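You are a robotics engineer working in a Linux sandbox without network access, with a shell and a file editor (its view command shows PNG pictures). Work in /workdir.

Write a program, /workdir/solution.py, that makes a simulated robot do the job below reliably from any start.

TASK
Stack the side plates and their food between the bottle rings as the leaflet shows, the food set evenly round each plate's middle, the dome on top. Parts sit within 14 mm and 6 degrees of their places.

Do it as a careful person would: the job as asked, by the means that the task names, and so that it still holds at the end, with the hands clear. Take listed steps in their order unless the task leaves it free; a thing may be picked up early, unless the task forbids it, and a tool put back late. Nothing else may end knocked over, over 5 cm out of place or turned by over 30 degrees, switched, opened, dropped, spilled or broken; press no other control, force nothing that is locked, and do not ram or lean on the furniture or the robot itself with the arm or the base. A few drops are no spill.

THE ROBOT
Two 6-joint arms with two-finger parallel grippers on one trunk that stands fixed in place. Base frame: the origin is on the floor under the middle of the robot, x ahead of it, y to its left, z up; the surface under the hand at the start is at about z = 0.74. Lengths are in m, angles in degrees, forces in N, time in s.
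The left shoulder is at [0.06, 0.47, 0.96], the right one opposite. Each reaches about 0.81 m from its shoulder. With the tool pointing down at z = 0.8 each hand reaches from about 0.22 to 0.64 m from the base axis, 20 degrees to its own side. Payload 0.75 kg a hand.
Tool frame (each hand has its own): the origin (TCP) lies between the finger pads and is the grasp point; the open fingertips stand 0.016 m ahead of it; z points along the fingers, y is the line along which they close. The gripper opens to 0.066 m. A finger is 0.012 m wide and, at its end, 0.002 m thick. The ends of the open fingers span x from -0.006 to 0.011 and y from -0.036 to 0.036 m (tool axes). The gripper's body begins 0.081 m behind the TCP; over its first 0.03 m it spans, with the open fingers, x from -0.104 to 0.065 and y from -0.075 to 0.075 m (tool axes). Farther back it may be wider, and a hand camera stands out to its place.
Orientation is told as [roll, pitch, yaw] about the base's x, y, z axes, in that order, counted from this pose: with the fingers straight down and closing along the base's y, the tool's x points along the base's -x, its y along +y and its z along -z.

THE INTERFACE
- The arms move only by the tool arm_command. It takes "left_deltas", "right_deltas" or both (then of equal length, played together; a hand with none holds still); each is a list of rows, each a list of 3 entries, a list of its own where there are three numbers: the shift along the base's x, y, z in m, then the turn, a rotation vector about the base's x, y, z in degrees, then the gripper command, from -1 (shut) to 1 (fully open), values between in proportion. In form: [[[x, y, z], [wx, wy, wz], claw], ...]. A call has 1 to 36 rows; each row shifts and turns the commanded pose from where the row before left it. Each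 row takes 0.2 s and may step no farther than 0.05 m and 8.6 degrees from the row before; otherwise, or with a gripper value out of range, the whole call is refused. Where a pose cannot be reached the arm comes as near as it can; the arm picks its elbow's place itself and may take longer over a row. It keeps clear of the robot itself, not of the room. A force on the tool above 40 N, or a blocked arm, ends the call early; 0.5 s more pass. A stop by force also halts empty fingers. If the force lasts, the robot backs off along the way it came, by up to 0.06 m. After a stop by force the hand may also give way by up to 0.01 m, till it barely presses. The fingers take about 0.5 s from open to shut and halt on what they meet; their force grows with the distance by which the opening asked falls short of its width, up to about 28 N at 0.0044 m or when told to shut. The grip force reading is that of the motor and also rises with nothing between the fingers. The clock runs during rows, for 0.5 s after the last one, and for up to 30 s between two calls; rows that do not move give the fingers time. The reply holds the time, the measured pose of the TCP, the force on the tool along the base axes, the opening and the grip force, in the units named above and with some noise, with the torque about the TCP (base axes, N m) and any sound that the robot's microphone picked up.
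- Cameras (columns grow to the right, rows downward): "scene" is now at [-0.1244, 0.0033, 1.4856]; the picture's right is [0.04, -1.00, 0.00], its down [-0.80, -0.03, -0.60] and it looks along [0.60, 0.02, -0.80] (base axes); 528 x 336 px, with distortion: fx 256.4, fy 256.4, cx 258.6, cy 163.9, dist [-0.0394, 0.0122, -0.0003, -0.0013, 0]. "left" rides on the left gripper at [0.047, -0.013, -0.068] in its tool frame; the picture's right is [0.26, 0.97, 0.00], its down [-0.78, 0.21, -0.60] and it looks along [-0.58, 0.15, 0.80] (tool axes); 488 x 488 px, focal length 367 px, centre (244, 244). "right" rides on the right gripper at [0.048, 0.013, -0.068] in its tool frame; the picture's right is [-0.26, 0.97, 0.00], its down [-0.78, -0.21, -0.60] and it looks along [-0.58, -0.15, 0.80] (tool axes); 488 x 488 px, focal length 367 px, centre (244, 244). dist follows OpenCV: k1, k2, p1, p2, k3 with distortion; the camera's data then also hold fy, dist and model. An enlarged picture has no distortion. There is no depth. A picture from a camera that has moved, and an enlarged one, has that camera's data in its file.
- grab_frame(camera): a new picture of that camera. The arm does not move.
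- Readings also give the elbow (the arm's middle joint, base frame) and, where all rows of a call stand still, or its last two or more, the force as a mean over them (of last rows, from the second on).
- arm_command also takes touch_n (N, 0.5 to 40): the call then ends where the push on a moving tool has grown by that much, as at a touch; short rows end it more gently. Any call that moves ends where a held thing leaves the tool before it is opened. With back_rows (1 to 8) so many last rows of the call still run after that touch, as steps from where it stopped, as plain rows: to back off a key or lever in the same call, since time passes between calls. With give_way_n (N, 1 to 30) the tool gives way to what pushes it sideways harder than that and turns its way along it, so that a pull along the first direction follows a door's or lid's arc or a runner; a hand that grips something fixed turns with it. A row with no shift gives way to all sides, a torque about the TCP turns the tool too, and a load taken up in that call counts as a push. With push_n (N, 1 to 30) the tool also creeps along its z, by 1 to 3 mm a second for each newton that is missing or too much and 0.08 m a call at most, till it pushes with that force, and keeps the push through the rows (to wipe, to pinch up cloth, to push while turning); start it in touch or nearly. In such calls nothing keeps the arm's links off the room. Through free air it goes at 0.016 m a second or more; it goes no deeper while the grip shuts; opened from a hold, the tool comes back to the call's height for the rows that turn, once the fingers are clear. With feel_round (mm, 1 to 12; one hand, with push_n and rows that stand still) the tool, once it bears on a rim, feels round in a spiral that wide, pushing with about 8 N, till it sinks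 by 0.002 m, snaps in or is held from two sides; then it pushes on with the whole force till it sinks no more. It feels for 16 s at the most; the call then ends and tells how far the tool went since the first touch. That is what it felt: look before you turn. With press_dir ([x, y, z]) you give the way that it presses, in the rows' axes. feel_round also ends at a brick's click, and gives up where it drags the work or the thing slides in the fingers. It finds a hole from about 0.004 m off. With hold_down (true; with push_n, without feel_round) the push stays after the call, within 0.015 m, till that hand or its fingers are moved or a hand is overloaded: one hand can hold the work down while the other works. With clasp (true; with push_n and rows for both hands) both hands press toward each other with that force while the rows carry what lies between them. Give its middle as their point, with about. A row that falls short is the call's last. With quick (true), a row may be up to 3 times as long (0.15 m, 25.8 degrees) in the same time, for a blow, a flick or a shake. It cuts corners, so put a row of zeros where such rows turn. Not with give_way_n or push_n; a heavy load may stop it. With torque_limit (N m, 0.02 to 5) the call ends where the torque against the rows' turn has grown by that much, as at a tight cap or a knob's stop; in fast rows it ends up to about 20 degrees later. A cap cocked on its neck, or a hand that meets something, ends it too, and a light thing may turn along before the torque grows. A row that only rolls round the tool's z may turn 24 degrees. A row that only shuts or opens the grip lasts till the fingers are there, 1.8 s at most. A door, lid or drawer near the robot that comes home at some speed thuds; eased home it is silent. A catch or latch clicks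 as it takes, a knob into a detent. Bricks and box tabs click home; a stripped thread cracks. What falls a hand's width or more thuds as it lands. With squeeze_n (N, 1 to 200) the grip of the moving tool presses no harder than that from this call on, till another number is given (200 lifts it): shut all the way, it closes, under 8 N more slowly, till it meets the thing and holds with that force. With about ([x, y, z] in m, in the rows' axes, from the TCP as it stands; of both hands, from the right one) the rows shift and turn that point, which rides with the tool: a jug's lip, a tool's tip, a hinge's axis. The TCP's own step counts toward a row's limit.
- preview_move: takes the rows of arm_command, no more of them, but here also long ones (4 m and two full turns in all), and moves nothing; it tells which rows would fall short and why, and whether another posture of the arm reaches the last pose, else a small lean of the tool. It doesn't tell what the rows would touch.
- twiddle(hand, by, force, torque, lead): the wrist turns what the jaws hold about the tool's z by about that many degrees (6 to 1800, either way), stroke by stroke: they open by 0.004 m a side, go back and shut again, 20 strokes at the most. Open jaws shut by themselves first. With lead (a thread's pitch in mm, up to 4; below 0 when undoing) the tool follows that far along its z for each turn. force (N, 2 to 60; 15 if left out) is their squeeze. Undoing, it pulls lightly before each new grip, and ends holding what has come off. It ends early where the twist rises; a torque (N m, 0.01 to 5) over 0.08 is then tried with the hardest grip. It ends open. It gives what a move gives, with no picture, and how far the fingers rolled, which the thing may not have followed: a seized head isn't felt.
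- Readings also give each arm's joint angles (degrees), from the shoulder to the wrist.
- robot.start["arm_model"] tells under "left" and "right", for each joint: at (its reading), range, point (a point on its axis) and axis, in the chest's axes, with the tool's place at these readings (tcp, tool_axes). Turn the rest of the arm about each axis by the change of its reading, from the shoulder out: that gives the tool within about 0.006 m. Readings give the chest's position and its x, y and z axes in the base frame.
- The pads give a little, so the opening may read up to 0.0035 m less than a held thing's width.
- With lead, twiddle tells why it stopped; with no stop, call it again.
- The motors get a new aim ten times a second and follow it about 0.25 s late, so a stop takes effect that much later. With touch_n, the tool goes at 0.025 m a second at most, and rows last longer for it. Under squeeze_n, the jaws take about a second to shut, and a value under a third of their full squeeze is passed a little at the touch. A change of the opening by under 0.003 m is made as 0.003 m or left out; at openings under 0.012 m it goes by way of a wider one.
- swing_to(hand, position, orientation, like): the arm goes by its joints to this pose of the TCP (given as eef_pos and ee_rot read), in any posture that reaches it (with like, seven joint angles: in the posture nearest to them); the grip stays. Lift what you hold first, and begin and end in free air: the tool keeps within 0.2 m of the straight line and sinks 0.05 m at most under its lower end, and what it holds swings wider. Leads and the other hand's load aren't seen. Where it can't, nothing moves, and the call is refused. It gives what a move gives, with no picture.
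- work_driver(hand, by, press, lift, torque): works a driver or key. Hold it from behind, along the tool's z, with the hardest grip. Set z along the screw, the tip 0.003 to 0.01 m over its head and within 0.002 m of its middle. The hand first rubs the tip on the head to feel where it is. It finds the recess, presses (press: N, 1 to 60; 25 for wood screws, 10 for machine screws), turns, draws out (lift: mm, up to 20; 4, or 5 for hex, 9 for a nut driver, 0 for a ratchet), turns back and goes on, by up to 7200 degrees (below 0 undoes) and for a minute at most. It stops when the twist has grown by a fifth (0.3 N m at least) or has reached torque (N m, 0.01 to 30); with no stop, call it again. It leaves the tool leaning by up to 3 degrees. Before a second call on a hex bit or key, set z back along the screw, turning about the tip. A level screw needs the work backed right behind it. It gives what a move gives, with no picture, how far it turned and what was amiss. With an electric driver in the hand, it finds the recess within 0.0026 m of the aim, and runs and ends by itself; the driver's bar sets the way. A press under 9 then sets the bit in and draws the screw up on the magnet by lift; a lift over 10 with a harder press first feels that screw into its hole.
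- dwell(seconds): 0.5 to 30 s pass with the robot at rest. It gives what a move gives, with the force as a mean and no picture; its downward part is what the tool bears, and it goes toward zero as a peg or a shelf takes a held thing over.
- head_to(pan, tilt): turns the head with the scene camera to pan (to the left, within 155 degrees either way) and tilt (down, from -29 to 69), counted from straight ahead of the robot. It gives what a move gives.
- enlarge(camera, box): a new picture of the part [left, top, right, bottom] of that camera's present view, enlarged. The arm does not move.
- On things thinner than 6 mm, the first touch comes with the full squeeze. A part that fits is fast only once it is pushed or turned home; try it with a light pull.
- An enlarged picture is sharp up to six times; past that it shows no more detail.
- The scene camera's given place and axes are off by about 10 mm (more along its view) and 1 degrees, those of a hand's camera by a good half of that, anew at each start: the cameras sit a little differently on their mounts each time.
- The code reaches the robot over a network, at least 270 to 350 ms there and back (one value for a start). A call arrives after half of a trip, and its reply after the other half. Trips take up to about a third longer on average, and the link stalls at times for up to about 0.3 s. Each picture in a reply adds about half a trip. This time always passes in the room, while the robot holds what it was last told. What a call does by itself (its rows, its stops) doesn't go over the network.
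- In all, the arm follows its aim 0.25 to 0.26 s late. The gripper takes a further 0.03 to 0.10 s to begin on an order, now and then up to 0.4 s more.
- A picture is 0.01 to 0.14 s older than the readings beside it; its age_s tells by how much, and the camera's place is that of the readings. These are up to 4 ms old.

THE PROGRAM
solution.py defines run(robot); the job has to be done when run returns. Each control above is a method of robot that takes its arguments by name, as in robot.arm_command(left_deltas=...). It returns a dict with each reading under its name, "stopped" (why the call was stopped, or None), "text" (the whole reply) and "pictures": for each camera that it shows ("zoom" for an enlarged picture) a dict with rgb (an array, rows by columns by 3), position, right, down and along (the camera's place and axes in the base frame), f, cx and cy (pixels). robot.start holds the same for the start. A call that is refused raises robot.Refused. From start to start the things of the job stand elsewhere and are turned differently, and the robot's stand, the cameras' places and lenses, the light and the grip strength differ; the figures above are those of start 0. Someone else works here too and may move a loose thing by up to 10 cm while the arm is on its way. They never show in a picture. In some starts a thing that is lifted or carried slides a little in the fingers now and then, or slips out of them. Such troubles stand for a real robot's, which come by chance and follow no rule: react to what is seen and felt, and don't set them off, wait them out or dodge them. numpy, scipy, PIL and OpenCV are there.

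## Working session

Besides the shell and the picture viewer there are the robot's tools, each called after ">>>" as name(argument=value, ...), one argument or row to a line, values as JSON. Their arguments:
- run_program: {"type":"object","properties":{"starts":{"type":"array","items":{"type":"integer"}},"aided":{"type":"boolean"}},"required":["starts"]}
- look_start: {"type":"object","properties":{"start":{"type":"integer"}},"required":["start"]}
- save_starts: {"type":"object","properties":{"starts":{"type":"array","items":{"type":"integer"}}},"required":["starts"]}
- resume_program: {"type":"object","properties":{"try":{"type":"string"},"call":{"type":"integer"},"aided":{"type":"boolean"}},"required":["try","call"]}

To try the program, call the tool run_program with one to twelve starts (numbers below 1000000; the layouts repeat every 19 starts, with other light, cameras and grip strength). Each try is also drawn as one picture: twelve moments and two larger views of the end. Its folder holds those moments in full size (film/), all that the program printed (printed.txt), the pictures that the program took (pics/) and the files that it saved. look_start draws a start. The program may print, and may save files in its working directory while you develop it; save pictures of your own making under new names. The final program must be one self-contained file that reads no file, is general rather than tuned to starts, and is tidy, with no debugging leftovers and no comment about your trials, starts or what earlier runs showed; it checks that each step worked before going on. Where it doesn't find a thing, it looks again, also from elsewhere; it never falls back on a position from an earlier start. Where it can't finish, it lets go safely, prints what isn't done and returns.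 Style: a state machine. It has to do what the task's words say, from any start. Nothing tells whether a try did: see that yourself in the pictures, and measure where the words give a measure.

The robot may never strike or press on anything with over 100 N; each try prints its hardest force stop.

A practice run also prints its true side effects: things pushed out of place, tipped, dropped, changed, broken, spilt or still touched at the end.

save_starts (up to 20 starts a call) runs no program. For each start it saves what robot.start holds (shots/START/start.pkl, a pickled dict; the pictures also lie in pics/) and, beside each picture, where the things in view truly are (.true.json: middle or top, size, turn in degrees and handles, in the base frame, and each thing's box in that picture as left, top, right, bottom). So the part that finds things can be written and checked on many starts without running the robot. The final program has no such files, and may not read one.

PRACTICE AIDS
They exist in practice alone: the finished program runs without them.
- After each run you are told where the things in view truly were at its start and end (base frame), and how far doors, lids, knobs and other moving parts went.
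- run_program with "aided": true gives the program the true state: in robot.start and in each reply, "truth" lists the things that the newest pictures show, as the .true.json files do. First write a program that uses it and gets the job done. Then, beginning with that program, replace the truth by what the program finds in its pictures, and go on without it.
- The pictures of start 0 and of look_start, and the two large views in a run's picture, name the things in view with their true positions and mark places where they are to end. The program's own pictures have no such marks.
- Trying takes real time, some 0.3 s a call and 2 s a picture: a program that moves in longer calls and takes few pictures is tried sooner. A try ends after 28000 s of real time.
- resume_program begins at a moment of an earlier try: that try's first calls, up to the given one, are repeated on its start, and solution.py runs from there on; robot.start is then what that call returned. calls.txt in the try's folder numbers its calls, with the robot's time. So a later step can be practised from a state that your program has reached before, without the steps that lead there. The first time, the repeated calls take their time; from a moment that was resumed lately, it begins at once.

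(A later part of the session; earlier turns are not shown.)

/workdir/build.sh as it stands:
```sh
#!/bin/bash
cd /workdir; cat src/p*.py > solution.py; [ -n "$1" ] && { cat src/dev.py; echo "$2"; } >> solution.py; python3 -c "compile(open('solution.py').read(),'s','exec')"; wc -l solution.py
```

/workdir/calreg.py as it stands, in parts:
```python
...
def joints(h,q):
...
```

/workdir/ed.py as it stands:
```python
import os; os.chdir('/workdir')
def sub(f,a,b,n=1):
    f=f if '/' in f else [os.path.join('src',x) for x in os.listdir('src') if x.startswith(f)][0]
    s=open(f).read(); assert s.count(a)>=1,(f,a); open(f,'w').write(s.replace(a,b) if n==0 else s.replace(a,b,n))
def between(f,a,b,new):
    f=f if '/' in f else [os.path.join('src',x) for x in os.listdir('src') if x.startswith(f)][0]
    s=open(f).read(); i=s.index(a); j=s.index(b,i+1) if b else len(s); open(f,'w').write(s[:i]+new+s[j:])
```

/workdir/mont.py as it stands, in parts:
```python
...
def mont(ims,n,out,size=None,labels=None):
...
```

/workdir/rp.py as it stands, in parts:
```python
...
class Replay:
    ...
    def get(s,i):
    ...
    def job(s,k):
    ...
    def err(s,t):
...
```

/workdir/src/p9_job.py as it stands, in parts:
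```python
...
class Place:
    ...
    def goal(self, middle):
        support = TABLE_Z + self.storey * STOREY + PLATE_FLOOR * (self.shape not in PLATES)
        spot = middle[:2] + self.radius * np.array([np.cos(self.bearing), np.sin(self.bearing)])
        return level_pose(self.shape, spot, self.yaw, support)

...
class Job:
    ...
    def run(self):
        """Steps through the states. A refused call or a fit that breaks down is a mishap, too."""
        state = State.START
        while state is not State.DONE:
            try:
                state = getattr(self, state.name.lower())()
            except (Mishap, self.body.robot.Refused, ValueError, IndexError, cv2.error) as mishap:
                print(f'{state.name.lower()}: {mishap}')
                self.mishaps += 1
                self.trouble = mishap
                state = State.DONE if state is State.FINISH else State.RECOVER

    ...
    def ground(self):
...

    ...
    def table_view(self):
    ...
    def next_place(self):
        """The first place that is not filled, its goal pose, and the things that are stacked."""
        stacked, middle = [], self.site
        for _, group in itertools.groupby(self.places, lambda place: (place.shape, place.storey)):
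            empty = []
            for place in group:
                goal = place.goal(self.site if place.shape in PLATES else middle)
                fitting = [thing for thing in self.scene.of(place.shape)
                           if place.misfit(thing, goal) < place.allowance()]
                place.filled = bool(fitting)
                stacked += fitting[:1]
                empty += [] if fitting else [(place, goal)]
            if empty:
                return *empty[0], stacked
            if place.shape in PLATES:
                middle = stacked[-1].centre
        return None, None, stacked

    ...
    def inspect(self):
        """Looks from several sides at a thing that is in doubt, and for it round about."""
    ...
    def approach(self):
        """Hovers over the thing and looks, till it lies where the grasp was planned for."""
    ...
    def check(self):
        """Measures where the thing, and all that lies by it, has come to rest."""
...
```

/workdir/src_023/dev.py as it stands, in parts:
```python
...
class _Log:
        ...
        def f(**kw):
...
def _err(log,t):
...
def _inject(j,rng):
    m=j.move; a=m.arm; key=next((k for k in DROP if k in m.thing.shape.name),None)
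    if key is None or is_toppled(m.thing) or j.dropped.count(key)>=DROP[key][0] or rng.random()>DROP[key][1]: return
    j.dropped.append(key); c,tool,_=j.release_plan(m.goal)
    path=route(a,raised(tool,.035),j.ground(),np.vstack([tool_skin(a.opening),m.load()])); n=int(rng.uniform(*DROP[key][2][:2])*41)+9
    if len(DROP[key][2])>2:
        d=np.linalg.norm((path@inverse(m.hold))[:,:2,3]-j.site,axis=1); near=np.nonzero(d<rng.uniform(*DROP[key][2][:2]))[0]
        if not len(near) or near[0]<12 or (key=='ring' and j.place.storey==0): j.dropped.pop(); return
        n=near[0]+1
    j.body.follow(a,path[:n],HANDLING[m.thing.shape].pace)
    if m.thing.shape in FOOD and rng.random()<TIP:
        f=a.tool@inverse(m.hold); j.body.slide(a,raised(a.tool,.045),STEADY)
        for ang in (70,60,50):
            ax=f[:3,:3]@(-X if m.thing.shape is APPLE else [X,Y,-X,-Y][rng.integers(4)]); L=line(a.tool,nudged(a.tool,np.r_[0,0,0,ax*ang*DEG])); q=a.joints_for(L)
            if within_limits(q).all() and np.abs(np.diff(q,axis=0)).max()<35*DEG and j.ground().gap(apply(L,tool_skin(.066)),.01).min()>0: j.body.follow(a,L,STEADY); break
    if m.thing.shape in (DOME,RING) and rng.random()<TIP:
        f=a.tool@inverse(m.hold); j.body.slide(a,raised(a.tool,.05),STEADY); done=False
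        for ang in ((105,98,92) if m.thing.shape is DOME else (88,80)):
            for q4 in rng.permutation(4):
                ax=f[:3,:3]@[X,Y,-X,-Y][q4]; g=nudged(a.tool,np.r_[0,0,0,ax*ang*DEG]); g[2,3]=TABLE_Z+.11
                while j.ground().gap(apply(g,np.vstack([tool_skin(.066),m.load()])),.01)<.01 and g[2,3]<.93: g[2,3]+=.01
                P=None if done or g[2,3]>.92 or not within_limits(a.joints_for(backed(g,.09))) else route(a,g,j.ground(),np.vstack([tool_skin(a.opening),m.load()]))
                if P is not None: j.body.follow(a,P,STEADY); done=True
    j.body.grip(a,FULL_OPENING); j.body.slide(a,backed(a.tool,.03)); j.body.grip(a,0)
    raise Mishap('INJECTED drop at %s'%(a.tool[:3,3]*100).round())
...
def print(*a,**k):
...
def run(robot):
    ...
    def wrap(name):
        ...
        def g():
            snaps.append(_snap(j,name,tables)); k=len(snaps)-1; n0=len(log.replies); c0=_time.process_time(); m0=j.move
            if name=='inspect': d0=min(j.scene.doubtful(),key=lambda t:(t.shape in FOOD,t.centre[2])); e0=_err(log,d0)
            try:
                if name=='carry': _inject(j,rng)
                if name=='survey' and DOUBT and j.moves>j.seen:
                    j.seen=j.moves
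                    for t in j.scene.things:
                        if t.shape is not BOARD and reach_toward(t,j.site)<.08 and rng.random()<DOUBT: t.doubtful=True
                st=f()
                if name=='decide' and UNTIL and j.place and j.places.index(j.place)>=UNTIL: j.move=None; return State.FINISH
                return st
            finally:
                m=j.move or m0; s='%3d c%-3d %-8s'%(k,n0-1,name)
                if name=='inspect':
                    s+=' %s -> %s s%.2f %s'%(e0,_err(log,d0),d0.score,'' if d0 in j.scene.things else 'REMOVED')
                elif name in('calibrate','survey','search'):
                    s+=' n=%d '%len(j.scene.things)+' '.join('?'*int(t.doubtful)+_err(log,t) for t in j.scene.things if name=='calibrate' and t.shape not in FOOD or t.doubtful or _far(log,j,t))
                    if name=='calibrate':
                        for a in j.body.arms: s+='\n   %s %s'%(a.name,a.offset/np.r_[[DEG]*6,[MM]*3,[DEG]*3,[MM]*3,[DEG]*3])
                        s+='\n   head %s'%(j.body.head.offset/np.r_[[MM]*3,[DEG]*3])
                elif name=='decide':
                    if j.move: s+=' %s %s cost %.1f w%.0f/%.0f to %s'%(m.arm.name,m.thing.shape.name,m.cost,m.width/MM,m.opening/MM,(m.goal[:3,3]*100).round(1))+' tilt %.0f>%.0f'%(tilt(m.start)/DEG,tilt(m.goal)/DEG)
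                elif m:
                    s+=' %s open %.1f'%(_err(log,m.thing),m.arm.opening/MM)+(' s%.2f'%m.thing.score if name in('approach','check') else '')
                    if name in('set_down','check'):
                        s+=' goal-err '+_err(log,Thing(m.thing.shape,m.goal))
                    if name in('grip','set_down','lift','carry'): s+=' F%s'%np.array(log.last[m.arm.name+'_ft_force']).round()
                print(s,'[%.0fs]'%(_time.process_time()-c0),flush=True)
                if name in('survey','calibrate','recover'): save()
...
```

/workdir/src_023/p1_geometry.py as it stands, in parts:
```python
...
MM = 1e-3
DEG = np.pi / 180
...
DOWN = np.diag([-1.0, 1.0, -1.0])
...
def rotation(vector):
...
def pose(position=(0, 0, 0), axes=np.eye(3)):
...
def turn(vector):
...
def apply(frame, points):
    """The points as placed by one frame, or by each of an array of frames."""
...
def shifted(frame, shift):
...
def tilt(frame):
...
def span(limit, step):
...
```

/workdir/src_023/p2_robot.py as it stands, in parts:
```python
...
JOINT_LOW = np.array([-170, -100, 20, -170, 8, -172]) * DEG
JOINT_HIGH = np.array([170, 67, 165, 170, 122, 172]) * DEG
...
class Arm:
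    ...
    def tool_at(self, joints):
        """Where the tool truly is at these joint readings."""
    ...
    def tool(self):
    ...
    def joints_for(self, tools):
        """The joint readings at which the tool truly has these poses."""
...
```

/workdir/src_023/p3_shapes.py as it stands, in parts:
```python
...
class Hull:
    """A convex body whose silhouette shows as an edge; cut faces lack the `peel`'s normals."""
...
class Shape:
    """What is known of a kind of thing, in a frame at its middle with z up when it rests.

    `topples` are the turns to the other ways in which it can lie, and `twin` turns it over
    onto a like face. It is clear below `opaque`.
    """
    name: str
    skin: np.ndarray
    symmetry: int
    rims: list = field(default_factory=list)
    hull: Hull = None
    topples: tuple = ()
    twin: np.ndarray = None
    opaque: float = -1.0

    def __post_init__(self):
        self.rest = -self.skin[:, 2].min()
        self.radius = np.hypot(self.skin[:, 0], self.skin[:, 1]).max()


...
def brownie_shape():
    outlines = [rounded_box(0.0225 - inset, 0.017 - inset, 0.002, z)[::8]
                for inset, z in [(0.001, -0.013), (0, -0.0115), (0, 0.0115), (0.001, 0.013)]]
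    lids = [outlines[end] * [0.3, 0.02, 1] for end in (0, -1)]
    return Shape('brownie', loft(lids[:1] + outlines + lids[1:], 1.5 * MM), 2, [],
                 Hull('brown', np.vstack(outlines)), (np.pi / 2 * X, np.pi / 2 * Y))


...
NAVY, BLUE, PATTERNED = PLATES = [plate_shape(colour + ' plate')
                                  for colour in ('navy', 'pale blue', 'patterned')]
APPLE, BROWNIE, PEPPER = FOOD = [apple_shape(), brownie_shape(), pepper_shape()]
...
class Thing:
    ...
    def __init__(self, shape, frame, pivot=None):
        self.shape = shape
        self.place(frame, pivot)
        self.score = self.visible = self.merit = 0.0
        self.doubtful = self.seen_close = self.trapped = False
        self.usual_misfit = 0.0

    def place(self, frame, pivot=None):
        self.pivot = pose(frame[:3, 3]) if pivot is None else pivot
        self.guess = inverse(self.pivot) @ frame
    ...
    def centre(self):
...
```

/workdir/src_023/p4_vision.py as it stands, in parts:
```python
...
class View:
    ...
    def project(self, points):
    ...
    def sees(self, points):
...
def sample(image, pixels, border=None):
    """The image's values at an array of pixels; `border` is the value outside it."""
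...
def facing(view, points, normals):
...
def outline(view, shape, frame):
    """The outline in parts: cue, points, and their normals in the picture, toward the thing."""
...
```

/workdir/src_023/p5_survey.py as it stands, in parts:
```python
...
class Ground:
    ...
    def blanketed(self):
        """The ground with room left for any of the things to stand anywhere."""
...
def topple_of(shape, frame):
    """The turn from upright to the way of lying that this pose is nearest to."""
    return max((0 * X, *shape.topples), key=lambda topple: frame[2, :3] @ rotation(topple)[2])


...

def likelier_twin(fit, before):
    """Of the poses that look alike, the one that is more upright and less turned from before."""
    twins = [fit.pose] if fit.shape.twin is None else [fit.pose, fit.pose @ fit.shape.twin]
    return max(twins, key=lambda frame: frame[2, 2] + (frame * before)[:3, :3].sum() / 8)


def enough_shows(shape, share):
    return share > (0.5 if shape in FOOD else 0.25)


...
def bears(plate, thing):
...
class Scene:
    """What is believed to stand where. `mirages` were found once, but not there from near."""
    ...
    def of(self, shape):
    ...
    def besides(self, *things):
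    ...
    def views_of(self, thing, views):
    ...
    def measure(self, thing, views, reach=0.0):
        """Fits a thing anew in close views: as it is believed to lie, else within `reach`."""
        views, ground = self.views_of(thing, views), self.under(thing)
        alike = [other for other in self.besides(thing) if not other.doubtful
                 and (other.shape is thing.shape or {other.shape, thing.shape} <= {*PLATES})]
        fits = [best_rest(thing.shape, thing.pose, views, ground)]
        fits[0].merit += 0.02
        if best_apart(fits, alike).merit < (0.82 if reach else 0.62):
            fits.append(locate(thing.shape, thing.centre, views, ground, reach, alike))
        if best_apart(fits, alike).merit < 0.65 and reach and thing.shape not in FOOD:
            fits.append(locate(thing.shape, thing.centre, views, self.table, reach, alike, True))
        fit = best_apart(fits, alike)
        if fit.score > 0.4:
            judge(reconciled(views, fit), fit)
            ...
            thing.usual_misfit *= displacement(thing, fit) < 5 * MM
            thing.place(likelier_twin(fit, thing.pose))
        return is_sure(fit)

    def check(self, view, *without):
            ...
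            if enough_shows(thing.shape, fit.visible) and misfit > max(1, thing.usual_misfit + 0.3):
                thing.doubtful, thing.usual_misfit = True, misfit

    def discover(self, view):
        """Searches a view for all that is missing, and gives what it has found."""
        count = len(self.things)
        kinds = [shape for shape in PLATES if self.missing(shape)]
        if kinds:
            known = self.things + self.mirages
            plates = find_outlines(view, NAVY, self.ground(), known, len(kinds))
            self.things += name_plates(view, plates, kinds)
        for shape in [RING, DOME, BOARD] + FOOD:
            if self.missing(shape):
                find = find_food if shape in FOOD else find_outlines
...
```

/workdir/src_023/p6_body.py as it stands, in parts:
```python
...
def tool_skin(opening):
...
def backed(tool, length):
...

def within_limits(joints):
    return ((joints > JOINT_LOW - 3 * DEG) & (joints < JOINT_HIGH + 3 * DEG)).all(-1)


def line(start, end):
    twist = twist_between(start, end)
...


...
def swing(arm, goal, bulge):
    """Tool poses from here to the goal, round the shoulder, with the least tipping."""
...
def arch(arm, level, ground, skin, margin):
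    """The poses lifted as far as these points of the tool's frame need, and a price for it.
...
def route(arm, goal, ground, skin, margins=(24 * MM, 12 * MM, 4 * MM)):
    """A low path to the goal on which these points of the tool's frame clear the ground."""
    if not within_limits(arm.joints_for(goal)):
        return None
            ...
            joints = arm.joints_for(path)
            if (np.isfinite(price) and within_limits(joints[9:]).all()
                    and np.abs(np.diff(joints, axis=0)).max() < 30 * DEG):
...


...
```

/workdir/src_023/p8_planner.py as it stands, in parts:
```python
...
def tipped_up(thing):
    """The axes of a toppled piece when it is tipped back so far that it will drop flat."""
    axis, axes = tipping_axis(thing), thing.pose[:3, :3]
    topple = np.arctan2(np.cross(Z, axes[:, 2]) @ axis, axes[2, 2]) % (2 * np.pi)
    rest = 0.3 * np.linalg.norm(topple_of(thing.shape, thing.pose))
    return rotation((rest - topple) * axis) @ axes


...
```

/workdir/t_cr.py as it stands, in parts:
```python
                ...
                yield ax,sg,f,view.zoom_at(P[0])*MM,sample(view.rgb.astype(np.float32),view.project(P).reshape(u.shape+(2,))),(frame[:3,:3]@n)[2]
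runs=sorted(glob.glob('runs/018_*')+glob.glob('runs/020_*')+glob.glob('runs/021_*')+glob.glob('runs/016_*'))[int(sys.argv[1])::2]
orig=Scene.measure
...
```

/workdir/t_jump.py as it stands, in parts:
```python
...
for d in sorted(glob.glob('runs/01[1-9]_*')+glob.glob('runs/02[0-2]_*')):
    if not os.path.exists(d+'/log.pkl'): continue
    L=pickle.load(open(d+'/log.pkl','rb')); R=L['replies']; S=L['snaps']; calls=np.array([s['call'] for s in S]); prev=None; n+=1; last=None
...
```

```bash
cd /workdir
python3 - <<'E'
from ed import *
sub('p3',"""    `topples` are the turns to the other ways in which it can lie, and `twin` turns it over
    onto a like face. It is clear below `opaque`.
""","""    `topples` are the turns to the other ways in which it can lie; `lookalikes` are further ones
    that give no new outline. `twin` turns it over onto a like face. It is clear below `opaque`.
""")
sub('p3',"""    opaque: float = -1.0
""","""    opaque: float = -1.0
    lookalikes: tuple = ()
""")
sub('p3',"""                 Hull('brown', np.vstack(outlines)), (np.pi / 2 * X, np.pi / 2 * Y))
""","""                 Hull('brown', np.vstack(outlines)), (np.pi / 2 * X, np.pi / 2 * Y),
                 turn(np.pi * X), lookalikes=(-np.pi / 2 * X, -np.pi / 2 * Y, np.pi * X))
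""")
sub('p3',"""        self.usual_misfit = 0.0

    def place""","""        self.usual_misfit = 0.0
        self.last_sighted = None

    def place""")
sub('p5',"""    return max((0 * X, *shape.topples), key=lambda topple: frame[2, :3] @ rotation(topple)[2])
""","""    return max((0 * X, *shape.topples, *shape.lookalikes),
               key=lambda topple: frame[2, :3] @ rotation(topple)[2])
""")
between('p5',"def likelier_twin(","def enough_shows(",'''def crust_on_top(views, frame):
    """From -1 to 1, how surely a brownie so posed has smooth crust above and coarse crumb below."""
    along, across = np.meshgrid(span(18.5 * MM, 0.5 * MM), span(13 * MM, 0.5 * MM))
    votes = []
    for view, side in itertools.product(views, (1, -1)):
        face = apply(frame, np.outer(along, X) + np.outer(across, Y) + side * BROWNIE.rest * Z)
        frontal = facing(view, face, side * frame[:3, 2]).mean()
        if frontal > 0.35 and view.sees(face).mean() > 0.98:
            patch = sample(np.float32(view.rgb), view.project(face).reshape(*along.shape, 2))
            shade = np.log(patch[..., 0] + patch[..., 1] + 10)
            grain = cv2.GaussianBlur(shade, (0, 0), 1.5) - cv2.GaussianBlur(shade, (0, 0), 4)
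            votes.append(side * (min(3.6, 6.2 * frontal) - 150 * np.median(np.abs(grain))))
    return np.clip(votes or [0], -1, 1).mean()


def likelier_twin(fit, before, views):
    """Of the poses with one outline, the one that is right way up and less turned from before."""
    def likelihood(frame):
        right_way_up = crust_on_top(views, frame) if fit.shape is BROWNIE else frame[2, 2]
        return right_way_up + (frame * before)[:3, :3].sum() / 8

    twins = [fit.pose] if fit.shape.twin is None else [fit.pose, fit.pose @ fit.shape.twin]
    return max(twins, key=likelihood)


''')
sub('p5',"""            thing.place(likelier_twin(fit, thing.pose))
""","""            thing.place(likelier_twin(fit, thing.pose, views))
        thing.last_sighted = None
""")
sub('p5',"""                thing.doubtful, thing.usual_misfit = True, misfit
""","""                thing.doubtful, thing.usual_misfit = True, misfit
            elif thing.shape in PLATES and fit.score > 0.7 and fit.visible > 0.85:
                self.follow_creep(thing, fit.centre)

    def follow_creep(self, plate, sighted):
        \"\"\"Shifts a plate, and what it bears, as far as it has crept since its last sighting.\"\"\"
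        if plate.last_sighted is not None:
            for thing in [plate] + [other for other in self.besides(plate) if bears(plate, other)]:
                thing.place(shifted(thing.pose, (sighted - plate.last_sighted) * [1, 1, 0]))
                thing.last_sighted = None
        plate.last_sighted = sighted
""")
sub('p8',"""    \"\"\"The axes of a toppled piece when it is tipped back so far that it will drop flat.\"\"\"
""","""    \"\"\"The axes of a toppled piece when tipped back so far that it drops on its next face.\"\"\"
""")
sub('p8',"""    rest = 0.3 * np.linalg.norm(topple_of(thing.shape, thing.pose))
""","""    whole = np.linalg.norm(topple_of(thing.shape, thing.pose))
    rest = whole * (0.6 if whole > 170 * DEG else 0.3)
""")
sub('p9',"""        \"\"\"The first place that is not filled, its goal pose, and the things that are stacked.\"\"\"
""","""        \"\"\"The first place that is not filled, its goal pose, and the things that are stacked.

        What stands on a plate is centred between that plate's middle and the stack's axis.
        \"\"\"
""")
sub('p9',"middle = stacked[-1].centre\n","middle = (stacked[-1].centre[:2] + self.site) / 2\n")
sub('p9',"spot = middle[:2] + self.radius","spot = middle[:2] + self.radius")
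sub('p9',"""                print(f'{state.name.lower()}: {mishap}')
""","""                subject = f' ({self.move.thing.shape.name})' if self.move else ''
                print(f'{state.name.lower()}{subject}: {mishap}')
""")
sub('src/dev.py',"""                    s+=' n=%d '""","""                    s+=' '.join(_err(log,t) for t in j.scene.of(NAVY))+' n=%d '""")
sub('src/dev.py',"for ang in (70,60,50):","for ang in (100,85,70,60,50)[rng.integers(3):]:")
E
awk 'length>100{print FILENAME":"FNR": "$0}' src/p*.py; ./build.sh; head -5 lib.py
cat > t_cr3.py <<'E'
from rp import *
import sys
class Stop(Exception): pass
runs=sorted(glob.glob('runs/018_*')+glob.glob('runs/020_*')+glob.glob('runs/021_*')+glob.glob('runs/016_*')+glob.glob('runs/014_*'))[int(sys.argv[1])::2]
orig=Scene.measure; V=[]
for d in runs:
    if not os.path.exists(d+'/log.pkl'): continue
    r=Replay(d)
    for k,s in enumerate(r.snaps):
        m=s['move']; nm=m and isinstance(m['thing'],int) and s['things'][m['thing']][0]
        if s['state'] in('approach','check') and nm=='brownie' or s['state']=='inspect' and any(t[0]=='brownie' and f[0] for t,f in zip(s['things'],s.get('flags',[]))):
            def meas(self,thing,views,reach=0.0):
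                if thing.shape is BROWNIE and orig(self,thing,views,reach):
                    u=min([u for u in r.truth if 'brownie' in u['name']],key=lambda u:np.linalg.norm(u['centre']-thing.centre),default=None)
                    v=crust_on_top(self.views_of(thing,views),thing.pose)
                    if u and (u['tilt']>45 or tilt(thing.pose)>45*DEG or v<.5): print(d[5:],k,s['state'],'true',u['tilt'],'fit %.0f vote %.2f'%(tilt(thing.pose)/DEG,v))
                    else: V.append(v)
                raise Stop
            Scene.measure=meas
            try: getattr(r.job(k),s['state'])()
            except Stop: pass
            except Exception as e: print(d,k,repr(e)[:60])
print(len(V),np.percentile(V,[0,5,50]))
E
(timeout 570 python3 t_cr3.py 0 > a0.txt 2>&1 & timeout 570 python3 t_cr3.py 1 > a1.txt 2>&1; wait); cat a0.txt a1.txt
```

```text
2475 solution.py
"dev loader: the program's parts as one namespace, plus drawing and log helpers"
import glob,pickle,json,os,sys,time
for _f in sorted(glob.glob('/workdir/src/p*.py')): exec(compile(open(_f).read(),_f,'exec'))
from mont import mont
np.set_printoptions(precision=4,suppress=True,linewidth=190)
021_start88 105 check true 0 fit 0 vote 0.50
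021_start90 239 check true 0 fit 90 vote 1.00
021_start90 273 approach true 0 fit 90 vote 1.00
104 [0.5175 0.7045 0.8673]
014_start10 91 approach true 16 fit 36 vote 0.00
020_start79 82 inspect true 180 fit 180 vote 0.33
020_start79 85 approach true 180 fit 180 vote 1.00
020_start79 90 check true 180 fit 180 vote 1.00
020_start81 196 inspect true 145 fit 165 vote 0.98
020_start81 205 inspect true 145 fit 145 vote 0.70
020_start81 220 inspect true 145 fit 144 vote 0.59
020_start81 226 inspect true 145 fit 145 vote 0.52
020_start83 139 inspect true 90 fit 90 vote 0.54
020_start83 142 approach true 90 fit 90 vote 0.66
020_start83 147 check true 0 fit 180 vote 1.00
020_start83 150 approach true 0 fit 180 vote 1.00
020_start83 155 check true 180 fit 180 vote 1.00
020_start85 122 inspect true 90 fit 90 vote 0.00
020_start85 133 approach true 90 fit 90 vote -0.24
020_start85 138 check true 90 fit 90 vote 1.00
020_start85 141 approach true 90 fit 90 vote 1.00
020_start85 146 check true 21 fit 180 vote 1.00
020_start85 149 approach true 21 fit 180 vote 0.70
020_start85 154 check true 180 fit 180 vote 1.00
132 [0.5485 0.7133 0.8394]
```

```bash
cd /workdir; ./build.sh dev 'DROP={"brownie":(2,1,(0.1,0.5))}; TIP=1; ONLY=[p for p in leaflet()[:8] if p.shape is not APPLE]'
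```

```text
2591 solution.py
```

>>> run_program(
  starts=[110,111,112,113,114,118],
  aided=true,
)

```text
start 110: the program ran to its end; ended at 369 s after 173 calls; force stops 0; side effects: none; picture: runs/024_start110/film.png
truly, at the start (base frame, m): navy side plate middle [0.581, -0.022, 0.75], turned -89.0 degrees; pale blue side plate middle [0.602, 0.266, 0.75], turned -101.0 degrees; patterned side plate middle [0.637, -0.309, 0.75], turned -71.0 degrees; bottle ring middle [0.381, 0.401, 0.77], turned 176.0 degrees; bottle ring middle [0.387, 0.218, 0.77], turned -78.0 degrees; bottle dome middle [0.412, -0.324, 0.792], turned -89.0 degrees; apple piece middle [0.418, 0.019, 0.764], turned -93.0 degrees; apple piece middle [0.362, 0.016, 0.764], turned -93.0 degrees; apple piece middle [0.424, -0.066, 0.764], turned -88.0 degrees; brownie middle [0.348, -0.066, 0.763], turned -77.0 degrees; brownie middle [0.438, -0.188, 0.763], turned 101.0 degrees; mini pepper middle [0.314, -0.28, 0.751], turned -94.0 degrees; mini pepper middle [0.301, 0.055, 0.751], turned 78.0 degrees; snack board middle [0.393, -0.072, 0.745], turned -87.0 degrees
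truly, at the end (base frame, m): navy side plate middle [0.517, -0.512, 0.75], turned 144.0 degrees; pale blue side plate middle [0.602, 0.266, 0.75], turned -101.0 degrees; patterned side plate middle [0.637, -0.309, 0.75], turned -71.0 degrees; bottle ring middle [0.381, 0.401, 0.77], turned 176.0 degrees; bottle ring middle [0.515, -0.511, 0.776], turned 90.0 degrees; bottle dome middle [0.412, -0.324, 0.792], turned -89.0 degrees; apple piece middle [0.418, 0.019, 0.764], turned -93.0 degrees; apple piece middle [0.362, 0.016, 0.764], turned -93.0 degrees; apple piece middle [0.424, -0.066, 0.764], turned -88.0 degrees; brownie middle [0.348, -0.066, 0.763], turned -77.0 degrees; brownie middle [0.438, -0.188, 0.763], turned 101.0 degrees; mini pepper middle [0.314, -0.28, 0.751], turned -94.0 degrees; mini pepper middle [0.301, 0.055, 0.751], turned 78.0 degrees
Traceback (most recent call last):
  File "solution.py", line 2587, in | ~~~~~~~~~~~~~~~^^^^^^^^^^^^^^^^^^^
  File "solution.py", line 1251, in follow_creep
    thing.place(shifted(thing.pose, (sighted - plate.last_sighted) * [1, 1, 0]))
                                     ~~~~~~~~^~~~~~~~~~~~~~~~~~~~
TypeError: unsupported operand type(s) for -: 'float' and 'NoneType'
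 | moves 3 mishaps 0 calls 174 sim 366.6 real 405

start 111: the program ran to its end; ended at 853 s after 371 calls; force stops 0; side effects: none; picture: runs/024_start111/film.png
truly, at the start (base frame, m): navy side plate middle [0.609, -0.105, 0.75], turned -91.0 degrees; pale blue side plate middle [0.578, 0.137, 0.75], turned -85.0 degrees; patterned side plate middle [0.626, -0.418, 0.75], turned 31.0 degrees; bottle ring middle [0.374, 0.258, 0.77], turned -98.0 degrees; bottle ring middle [0.39, 0.081, 0.77], turned -92.0 degrees; bottle dome middle [0.406, -0.403, 0.792], turned -98.0 degrees; apple piece middle [0.418, -0.068, 0.764], turned -96.0 degrees; apple piece middle [0.362, -0.067, 0.764], turned -96.0 degrees; apple piece middle [0.419, -0.153, 0.764], turned -91.0 degrees; brownie middle [0.357, -0.151, 0.763], turned -91.0 degrees; brownie middle [0.418, -0.243, 0.763], turned -86.0 degrees; mini pepper middle [0.333, -0.211, 0.761], turned 160.0 degrees; mini pepper middle [0.362, -0.28, 0.761], turned 90.0 degrees; snack board middle [0.387, -0.157, 0.745], turned -91.0 degrees
truly, at the end (base frame, m): 
carry (brownie): INJECTED drop at [ 40. -23.  88.] | carry (brownie): INJECTED drop at [ 48. -33.  91.] | Traceback (most recent call last):
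  File "solution.py", line 2587, in | ~~~~~~~~~~~~~~~^^^^^^^^^^^^^^^^^^^
  File "solution.py", line 1251, in follow_creep
    thing.place(shifted(thing.pose, (sighted - plate.last_sighted) * [1, 1, 0]))
                                     ~~~~~~~~^~~~~~~~~~~~~~~~~~~~
TypeError: unsupported operand type(s) for -: 'float' and 'NoneType'
 | moves 8 mishaps 2 calls 372 sim 850.4 real 986

start 112: the program ran to its end; ended at 908 s after 390 calls; force stops 0; side effects: none; picture: runs/024_start112/film.png
truly, at the start (base frame, m): navy side plate middle [0.587, -0.168, 0.75], turned -78.0 degrees; pale blue side plate middle [0.586, 0.071, 0.75], turned -176.0 degrees; patterned side plate middle [0.618, -0.414, 0.75], turned 0.0 degrees; bottle ring middle [0.49, 0.294, 0.77], turned -100.0 degrees; bottle ring middle [0.398, 0.131, 0.77], turned -95.0 degrees; bottle dome middle [0.41, -0.46, 0.792], turned -95.0 degrees; apple piece middle [0.412, -0.06, 0.764], turned -102.0 degrees; apple piece middle [0.357, -0.054, 0.764], turned -102.0 degrees; apple piece middle [0.405, -0.144, 0.764], turned -97.0 degrees; brownie middle [0.339, -0.151, 0.763], turned -178.0 degrees; brownie middle [0.407, -0.262, 0.763], turned 7.0 degrees; mini pepper middle [0.338, -0.203, 0.761], turned -3.0 degrees; mini pepper middle [0.332, -0.319, 0.751], turned -97.0 degrees; snack board middle [0.373, -0.146, 0.745], turned -96.0 degrees
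truly, at the end (base frame, m): navy side plate middle [0.532, -0.618, 0.75], turned -171.0 degrees; pale blue side plate middle [0.532, -0.62, 0.816], turned 67.0 degrees; patterned side plate middle [0.618, -0.414, 0.75], turned 0.0 degrees; bottle ring middle [0.49, 0.294, 0.77], turned -100.0 degrees; bottle ring middle [0.531, -0.619, 0.776], turned -180.0 degrees; bottle dome middle [0.41, -0.46, 0.792], turned -95.0 degrees; apple piece middle [0.412, -0.06, 0.764], turned -102.0 degrees; apple piece middle [0.357, -0.054, 0.764], turned -102.0 degrees; apple piece middle [0.405, -0.144, 0.764], turned -97.0 degrees; brownie middle [0.555, -0.617, 0.825], turned 90.0 degrees; brownie middle [0.376, -0.303, 0.753], turned 167.0 degrees; mini pepper middle [0.338, -0.203, 0.761], turned -3.0 degrees; mini pepper middle [0.332, -0.319, 0.751], turned -97.0 degrees
carry (brownie): INJECTED drop at [ 44. -31.  87.] | carry (brownie): INJECTED drop at [ 37. -19.  88.] | approach (brownie): there is no sure grasp on the brownie | Traceback (most recent call last):
  File "solution.py", line 2587, in | ~~~~~~~~~~~~~~~^^^^^^^^^^^^^^^^^^^
  File "solution.py", line 1251, in follow_creep
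    thing.place(shifted(thing.pose, (sighted - plate.last_sighted) * [1, 1, 0]))
                                     ~~~~~~~~^~~~~~~~~~~~~~~~~~~~
TypeError: unsupported operand type(s) for -: 'float' and 'NoneType'
 | moves 9 mishaps 3 calls 391 sim 906.0 real 1024

start 113: the program ran to its end; ended at 341 s after 132 calls; force stops 0; side effects: none; picture: runs/024_start113/film.png
truly, at the start (base frame, m): navy side plate middle [0.585, -0.144, 0.75], turned -167.0 degrees; pale blue side plate middle [0.591, 0.151, 0.75], turned -94.0 degrees; patterned side plate middle [0.625, -0.42, 0.75], turned -3.0 degrees; bottle ring middle [0.389, 0.244, 0.77], turned -93.0 degrees; bottle ring middle [0.37, 0.086, 0.77], turned -89.0 degrees; bottle dome middle [0.381, -0.448, 0.792], turned -79.0 degrees; apple piece middle [0.398, -0.063, 0.764], turned -92.0 degrees; apple piece middle [0.342, -0.067, 0.764], turned -92.0 degrees; apple piece middle [0.405, -0.148, 0.764], turned -87.0 degrees; brownie middle [0.305, -0.144, 0.762], turned 48.0 degrees; brownie middle [0.432, -0.241, 0.763], turned -85.0 degrees; mini pepper middle [0.349, -0.217, 0.761], turned 7.0 degrees; mini pepper middle [0.312, -0.284, 0.758], turned -151.0 degrees; snack board middle [0.374, -0.155, 0.745], turned -86.0 degrees
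truly, at the end (base frame, m): navy side plate middle [0.506, -0.609, 0.75], turned 91.0 degrees; pale blue side plate middle [0.591, 0.151, 0.75], turned -94.0 degrees; patterned side plate middle [0.625, -0.42, 0.75], turned -3.0 degrees; bottle ring middle [0.389, 0.244, 0.77], turned -93.0 degrees; bottle ring middle [0.506, -0.609, 0.776], turned 180.0 degrees; bottle dome middle [0.381, -0.448, 0.792], turned -79.0 degrees; apple piece middle [0.398, -0.063, 0.764], turned -92.0 degrees; apple piece middle [0.342, -0.067, 0.764], turned -92.0 degrees; apple piece middle [0.405, -0.148, 0.764], turned -87.0 degrees; brownie middle [0.305, -0.144, 0.762], turned 48.0 degrees; brownie middle [0.432, -0.241, 0.763], turned -85.0 degrees; mini pepper middle [0.349, -0.217, 0.761], turned 7.0 degrees; mini pepper middle [0.312, -0.284, 0.758], turned -151.0 degrees
Traceback (most recent call last):
  File "solution.py", line 2587, in | ~~~~~~~~~~~~~~~^^^^^^^^^^^^^^^^^^^
  File "solution.py", line 1251, in follow_creep
    thing.place(shifted(thing.pose, (sighted - plate.last_sighted) * [1, 1, 0]))
                                     ~~~~~~~~^~~~~~~~~~~~~~~~~~~~
TypeError: unsupported operand type(s) for -: 'float' and 'NoneType'
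 | moves 2 mishaps 0 calls 133 sim 338.4 real 366

start 114: the program ran to its end; ended at 642 s after 285 calls; force stops 0; side effects: none; picture: runs/024_start114/film.png
truly, at the start (base frame, m): navy side plate middle [0.574, -0.143, 0.75], turned -88.0 degrees; pale blue side plate middle [0.58, 0.109, 0.75], turned -91.0 degrees; patterned side plate middle [0.69, -0.382, 0.75], turned -89.0 degrees; bottle ring middle [0.46, 0.328, 0.77], turned -84.0 degrees; bottle ring middle [0.372, 0.134, 0.77], turned -93.0 degrees; bottle dome middle [0.448, -0.439, 0.792], turned 107.0 degrees; apple piece middle [0.407, -0.063, 0.764], turned -93.0 degrees; apple piece middle [0.351, -0.065, 0.764], turned -93.0 degrees; apple piece middle [0.412, -0.147, 0.764], turned -88.0 degrees; brownie middle [0.299, -0.131, 0.758], turned 86.0 degrees; brownie middle [0.433, -0.293, 0.76], turned -157.0 degrees; mini pepper middle [0.354, -0.215, 0.761], turned 6.0 degrees; mini pepper middle [0.311, -0.295, 0.752], turned 112.0 degrees; snack board middle [0.381, -0.154, 0.745], turned -88.0 degrees
truly, at the end (base frame, m): navy side plate middle [0.536, -0.612, 0.75], turned 169.0 degrees; pale blue side plate middle [0.536, -0.61, 0.816], turned 179.0 degrees; patterned side plate middle [0.69, -0.382, 0.75], turned -89.0 degrees; bottle ring middle [0.46, 0.328, 0.77], turned -84.0 degrees; bottle ring middle [0.536, -0.612, 0.776], turned 90.0 degrees; bottle dome middle [0.448, -0.439, 0.792], turned 107.0 degrees; apple piece middle [0.407, -0.063, 0.764], turned -93.0 degrees; apple piece middle [0.351, -0.065, 0.764], turned -93.0 degrees; apple piece middle [0.412, -0.147, 0.764], turned -88.0 degrees; brownie middle [0.379, -0.24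, 0.772], turned -7.0 degrees; brownie middle [0.537, -0.383, 0.757], turned 152.0 degrees; mini pepper middle [0.355, -0.215, 0.761], turned 36.0 degrees; mini pepper middle [0.311, -0.295, 0.752], turned 112.0 degrees; snack board middle [0.381, -0.154, 0.745], turned -88.0 degrees
survey: the right hand has no clear path | survey: the right hand has no clear path | survey: the right hand has no clear path | survey: the right hand has no clear path | survey: the right hand has no clear path | survey: the right hand has no clear path | Not done (the right hand has no clear path). Still open: brownie, brow | finish: the right hand has no clear path | moves 6 mishaps 27 calls 286 sim 641.6 real 741

start 118: the program ran to its end; ended at 381 s after 173 calls; force stops 0; side effects: none; picture: runs/024_start118/film.png
truly, at the start (base frame, m): navy side plate middle [0.591, 0.033, 0.75], turned -71.0 degrees; pale blue side plate middle [0.592, 0.299, 0.75], turned -77.0 degrees; patterned side plate middle [0.589, -0.245, 0.75], turned 77.0 degrees; bottle ring middle [0.385, 0.44, 0.77], turned -87.0 degrees; bottle ring middle [0.378, 0.214, 0.77], turned -89.0 degrees; bottle dome middle [0.379, -0.262, 0.792], turned -85.0 degrees; apple piece middle [0.412, 0.085, 0.764], turned -95.0 degrees; apple piece middle [0.356, 0.085, 0.764], turned -95.0 degrees; apple piece middle [0.414, 0.0, 0.764], turned -90.0 degrees; brownie middle [0.307, 0.007, 0.759], turned 91.0 degrees; brownie middle [0.415, -0.09, 0.763], turned -85.0 degrees; mini pepper middle [0.354, -0.065, 0.761], turned 4.0 degrees; mini pepper middle [0.354, -0.113, 0.761], turned 6.0 degrees; snack board middle [0.383, -0.005, 0.745], turned -90.0 degrees
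truly, at the end (base frame, m): navy side plate middle [0.47, -0.45, 0.75], turned 135.0 degrees; pale blue side plate middle [0.592, 0.299, 0.75], turned -77.0 degrees; patterned side plate middle [0.589, -0.245, 0.75], turned 77.0 degrees; bottle ring middle [0.468, -0.449, 0.776], turned -90.0 degrees; bottle ring middle [0.378, 0.214, 0.77], turned -89.0 degrees; bottle dome middle [0.379, -0.262, 0.792], turned -85.0 degrees; apple piece middle [0.412, 0.085, 0.764], turned -95.0 degrees; apple piece middle [0.356, 0.085, 0.764], turned -95.0 degrees; apple piece middle [0.414, 0.0, 0.764], turned -90.0 degrees; brownie middle [0.307, 0.007, 0.759], turned 91.0 degrees; brownie middle [0.415, -0.09, 0.763], turned -85.0 degrees; mini pepper middle [0.354, -0.065, 0.761], turned 4.0 degrees; mini pepper middle [0.354, -0.113, 0.761], turned 6.0 degrees
Traceback (most recent call last):
  File "solution.py", line 2587, in | ~~~~~~~~~~~~~~~^^^^^^^^^^^^^^^^^^^
  File "solution.py", line 1251, in follow_creep
    thing.place(shifted(thing.pose, (sighted - plate.last_sighted) * [1, 1, 0]))
                                     ~~~~~~~~^~~~~~~~~~~~~~~~~~~~
TypeError: unsupported operand type(s) for -: 'float' and 'NoneType'
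 | moves 3 mishaps 0 calls 174 sim 379.3 real 418
```

```bash
cd /workdir; python3 - <<'E'
from ed import *
between('p5',"        if plate.last_sighted is not None:","        plate.last_sighted = sighted","""        if plate.last_sighted is not None:
            creep = (sighted - plate.last_sighted) * [1, 1, 0]
            for thing in [plate] + [other for other in self.besides(plate) if bears(plate, other)]:
                thing.place(shifted(thing.pose, creep))
                thing.last_sighted = None
""")
E
grep -v -E "survey: |recover|survey  " runs/024_start114/states.txt | tail -22 | cut -c1-150; for s in 111 112; do echo; grep -E "brow" runs/024_start$s/states.txt | grep -E "decide|inspect|check|:" | cut -c1-140; done
```

```text
 29 c188 lift     pale(-0 4 -0 y0 t1/1) open 3.9 F[  4.  11. -10.] [0s]
 30 c191 carry    pale(1 1 -1 y0 t0/1) open 3.9 F[-12.   1.  -2.] [0s]
 31 c196 set_down pale(3 -1 2 y0 t1/0) open 16.0 goal-err pale(-0 -0 0 y0 t0/0) F[-1.  0. -7.] [0s]
 32 c204 check    pale(-0 2 1 y0 t0/0) open 66.1 s0.83 goal-err pale(-0 -0 0 y0 t0/0) [0s]
 34 c212 decide   right brownie cost 1.1 w45/61 to [ 55.9 -60.9  82.5] tilt 21>0 [1s]
 35 c212 approach brow(1 2 -1 y0 t22/18) open 66.1 s0.80 [2s]
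 36 c225 grip     brow(-0 2 -1 y-1 t22/19) open 39.5 F[-6. -3.  2.] [0s]
 37 c231 lift     brow(1 2 0 y-0 t22/20) open 39.5 F[ 0.  0. -7.] [0s]
 38 c234 carry    brow(-102 93 32 y52 t22/90) open 0.0 F[ 3.  1. -4.] [0s]
carry (brownie): INJECTED drop at [ 45. -29.  87.]
 41 c248 decide   [0s]
 42 c248 inspect  brow(-86 87 5 y57 t32/90) -> brow(2 2 -0 y-0 t90/90) s0.81  [7s]
 44 c262 decide   right brownie cost 2.1 w45/61 to [ 55.9 -60.9  82.5] tilt 23>0 [14s]
 45 c262 approach brow(-0 3 -1 y-1 t19/20) open 66.1 s0.75 [1s]
 46 c270 grip     brow(-0 4 -1 y1 t19/20) open 39.2 F[-0. -1.  2.] [0s]
 47 c275 lift     brow(-0 2 -2 y0 t19/20) open 37.5 F[-0. -1. -6.] [0s]
 48 c278 carry    brow(-81 109 12 y-89 t19/90) open 0.0 F[7. 3. 0.] [0s]
carry (brownie): INJECTED drop at [ 44. -23.  88.]
Not done (the right hand has no clear path). Still open: brownie, brownie.
 97 c285 finish   [0s]
finish: the right hand has no clear path
moves 6 mishaps 27 calls 286 sim 641.6 real 741

 34 c202 decide   right brownie cost 0.3 w45/61 to [ 49.5 -60.1  82.5] tilt 0>0 [0s]
carry (brownie): INJECTED drop at [ 40. -23.  88.]
 42 c232 inspect  brow(-19 23 37 y-6 t69/0) -> brow(-1 -3 0 y-2 t90/90) s0.82  [7s]
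 44 c245 decide   right brownie cost 0.3 w45/61 to [ 49.5 -60.1  82.5] tilt 0>0 [18s]
carry (brownie): INJECTED drop at [ 48. -33.  91.]
 52 c278 inspect  brow(-30 142 12 y14 t70/180) -> brow(-30 142 12 y14 t70/180) s0.04 REMOVED [6s]
 55 c292 inspect  brow(-7 -5 -0 y-1 t0/180) -> brow(-5 -6 -0 y-0 t180/180) s0.71  [7s]
 57 c304 decide   right brownie cost 8.6 w49/65 to [ 52.1 -30.7  75.9] tilt 90>27 [31s]
 63 c329 check    brow(10 175 -0 y-27 t0/180) open 66.0 s0.76 goal-err brow(12 171 6 y-24 t27/180) [0s]
 65 c337 decide   right brownie cost 0.3 w45/61 to [ 49.5 -60.1  82.5] tilt 0>0 [13s]
 71 c363 check    brow(-14 -122 72 y13 t0/180) open 65.6 s0.91 goal-err brow(-14 -123 72 y14 t0/180) [0s]

 34 c204 decide   right brownie cost 0.4 w34/50 to [ 55.3 -61.8  82.5] tilt 0>0 [0s]
carry (brownie): INJECTED drop at [ 44. -31.  87.]
 42 c235 inspect  brow(69 -11 12 y-5 t70/180) -> brow(-3 1 -0 y-1 t0/180) s0.66  [7s]
 44 c249 decide   right brownie cost 0.4 w45/61 to [ 55.3 -61.8  82.5] tilt 0>0 [0s]
carry (brownie): INJECTED drop at [ 37. -19.  88.]
 52 c280 inspect  brow(2 115 37 y-1 t71/180) -> brow(2 115 37 y-1 t71/180) s0.74 REMOVED [7s]
 55 c294 inspect  brow(4 -0 -4 y1 t0/90) -> brow(-1 1 0 y2 t90/90) s0.78  [7s]
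 57 c308 decide   right brownie cost 1.4 w34/50 to [ 55.3 -61.8  82.5] tilt 0>0 [12s]
approach (brownie): there is no sure grasp on the brownie
 61 c320 decide   right brownie cost 5.7 w45/61 to [ 48.1 -31.5  75.9] tilt 90>27 [25s]
 67 c346 check    brow(-2 1 -0 y-1 t0/0) open 65.9 s0.77 goal-err brow(-1 -5 6 y1 t27/0) [0s]
 69 c354 decide   right brownie cost 0.4 w34/50 to [ 55.3 -61.8  82.5] tilt 0>0 [12s]
 75 c382 check    brow(-1 1 0 y0 t0/0) open 65.9 s0.90 goal-err brow(-2 -1 0 y0 t0/0) [0s]
```

```bash
cd /workdir; cat > t_np.py <<'E'
from rp import *
np.set_printoptions(precision=1,suppress=True)
r=Replay('024_start114'); j=r.job(50); print(r.snaps[50]['state']); a=j.body.arms[1]; print(a.joints/DEG,a.tool[:3,3]*1e3,a.tool[:3,2])
rest=pose([0.29, 0.36 * a.side, 1.16], DOWN); g=j.ground().blanketed()
ways=[swing(a,rest,b) for b in (0,-.06,.06,-.13)]+[np.array([a.tool_at(q) for q in np.linspace(a.joints,a.joints_for(rest),41)])]
for w in ways:
    tools,price=arch(a,w,g,tool_skin(a.opening),.004); path=np.vstack([line(a.tool,tools[0]),tools,line(tools[-1],rest)]); q=a.joints_for(path)
    print(price,within_limits(q[9:]).all(),np.abs(np.diff(q,axis=0)).max(0)/DEG,np.nanmin(q,0)/DEG,np.nanmax(q,0)/DEG)
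r=Replay('024_start112'); orig=Scene.measure
def meas(self,thing,views,reach=0.0):
    ok=orig(self,thing,views,reach)
    print(ok,r.err(thing),[crust_on_top([v],thing.pose) for v in self.views_of(thing,views)])
    mont([cv2.getRectSubPix(v.rgb,(160,160),tuple(map(float,v.project(thing.centre[None])[0]))) for v in views],4,'v/o.png',(240,240)); return ok
Scene.measure=meas; r.job(42).inspect()
E
python3 t_np.py; sed -n '/^ 44/,/^ 62/p' runs/024_start112/states.txt | cut -c1-170
```

```text
recover
[ 26.4  60.3  39.1  17.4 125.2 117.3] [ 441.2 -229.7  879.5] [-0.8 -0.1 -0.6]
0.0005773618496710992 False [0.  3.4 6.  3.1 2.9 3.9] [ 26.4 -17.7  38.1 -12.6  98.8  28.5] [ 27.   60.3  93.8  17.9 127.  118.1]
0.0005773618496710992 False [0.  4.9 9.  3.4 4.4 4.5] [ 26.4 -17.7  38.1 -12.6  97.1  28.5] [ 27.   60.3 104.6  17.9 127.  118.1]
0.0005773618496710992 False [0.  2.2 2.6 2.7 1.4 3.3] [ 26.4 -17.7  38.1 -12.8 100.6  28.5] [ 27.   60.3  89.7  17.9 127.  118.1]
0.0005773618496710992 False [ 0.   6.6 12.3  3.7  5.9  5.1] [ 26.4 -22.2  38.1 -12.5  95.4  28.5] [ 27.   60.3 117.9  17.9 127.  118.1]
0.0004258279760287082 False [0.  1.9 2.  0.9 1.7 2.8] [ 26.4 -17.7  38.1  -3.1 106.7  28.5] [ 27.   60.3  89.7  17.9 127.  118.1]
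True [ -2.6   0.8  -0.3  -0.6   0.  180. ] [np.float32(-1.0), np.float32(0.76694345), np.float32(1.0), np.float32(-0.050236225)]
 44 c249 decide   right brownie cost 0.4 w45/61 to [ 55.3 -61.8  82.5] tilt 0>0 [0s]
 45 c249 approach brow(-2 0 -0 y0 t0/0) open 65.9 s0.80 [1s]
 46 c257 grip     brow(-2 -1 -0 y0 t0/0) open 40.0 F[5. 5. 0.] [0s]
 47 c262 lift     brow(-2 0 0 y1 t0/0) open 38.9 F[ 0. -0. -6.] [0s]
 48 c265 carry    brow(-39 152 40 y15 t0/180) open 0.0 F[ 4.  7. -4.] [0s]
carry (brownie): INJECTED drop at [ 37. -19.  88.]
 49 c272 recover  brow(2 115 37 y-1 t71/180) open 57.3 [0s]
 50 c274 survey  navy(-3 0 0 y0 t0/0) n=14 ?brow(2 115 37 y-1 t71/180) [1s]
 51 c280 decide   [0s]
 52 c280 inspect  brow(2 115 37 y-1 t71/180) -> brow(2 115 37 y-1 t71/180) s0.74 REMOVED [7s]
 53 c290 survey  navy(-3 0 0 y0 t0/0) n=14 ?brow(4 -0 -4 y1 t0/90) [1s]
 54 c294 decide   [0s]
 55 c294 inspect  brow(4 -0 -4 y1 t0/90) -> brow(-1 1 0 y2 t90/90) s0.78  [7s]
 56 c304 survey  navy(-3 0 0 y0 t0/0) n=14  [1s]
 57 c308 decide   right brownie cost 1.4 w34/50 to [ 55.3 -61.8  82.5] tilt 0>0 [12s]
 58 c308 approach brow(-3 1 -0 y-1 t180/180) open 65.9 s0.68 [1s]
approach (brownie): there is no sure grasp on the brownie
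 59 c312 recover  brow(-3 1 -0 y-1 t180/180) open 65.9 [0s]
 60 c314 survey  navy(-3 0 0 y0 t0/0) n=14  [1s]
 61 c320 decide   right brownie cost 5.7 w45/61 to [ 48.1 -31.5  75.9] tilt 90>27 [25s]
 62 c320 approach brow(-1 1 -0 y0 t90/90) open 65.9 s0.83 [1s]
```

View /workdir/v/o.png

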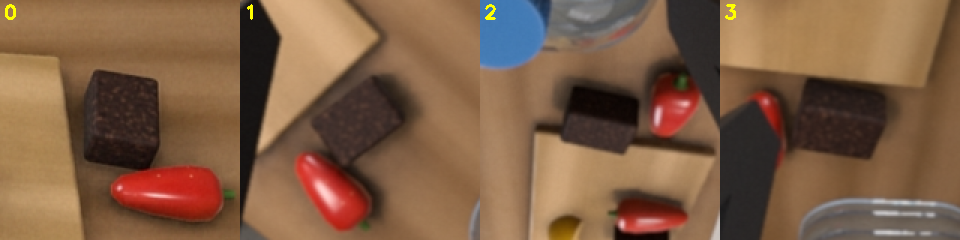

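```bash
cd /workdir; python3 - <<'E'
from ed import *
between('p6',"def within_limits(","def line(",'''def within_limits(arm, joints):
    """Whether the angles are all in range, or hardly farther out of it than the arm is now."""
    low, high = np.minimum(JOINT_LOW, arm.joints), np.maximum(JOINT_HIGH, arm.joints)
    return ((joints > low - 3 * DEG) & (joints < high + 3 * DEG)).all()


''')
sub('p6',"within_limits(arm.joints_for(goal))","within_limits(arm, arm.joints_for(goal))")
sub('p6',"within_limits(joints[9:]).all()","within_limits(arm, joints[9:])")
sub('src/dev.py',"within_limits(q).all()","within_limits(a,q)")
sub('src/dev.py',"within_limits(a.joints_for(backed(g,.09)))","within_limits(a,a.joints_for(backed(g,.09)))")
E
grep -n within_limits src/*.py | cut -c1-120; python3 - <<'E'
from rp import *
r=Replay('024_start114'); j=r.job(50); a=j.body.arms[1]
print(route(a,pose([0.29, 0.36 * a.side, 1.16], DOWN),j.ground().blanketed(),tool_skin(a.opening)) is not None)
r=Replay('024_start113'); ks=[k for k,s in enumerate(r.snaps) if s['state']=='survey']; j=r.job(ks[-1]); v=j.table_view()
for _ in range(3): j.scene.check(v)
print([r.err(t)[:2] for t in j.scene.things if t.shape in PLATES],[t.last_sighted is not None for t in j.scene.things if t.shape in PLATES])
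E
./build.sh dev 'DROP={"brownie":(2,1,(0.1,0.5))}; TIP=1; ONLY=[p for p in leaflet()[:8] if p.shape is not APPLE]'
```

```text
src/dev.py:58:            if within_limits(a,q) and np.abs(np.diff(q,axis=0)).max()<35*DEG and j.ground().gap(apply(L,to
src/dev.py:65:                P=None if done or g[2,3]>.92 or not within_limits(a,a.joints_for(backed(g,.09))) else rout
src/p6_body.py:31:def within_limits(arm, joints):
src/p6_body.py:92:    if not within_limits(arm, arm.joints_for(goal)):
src/p6_body.py:103:            if (np.isfinite(price) and within_limits(arm, joints[9:])
True
[array([-1.5,  2.6]), array([ 0.4, -1.2]), array([0.9, 0.2])] [True, True, True]
2594 solution.py
```

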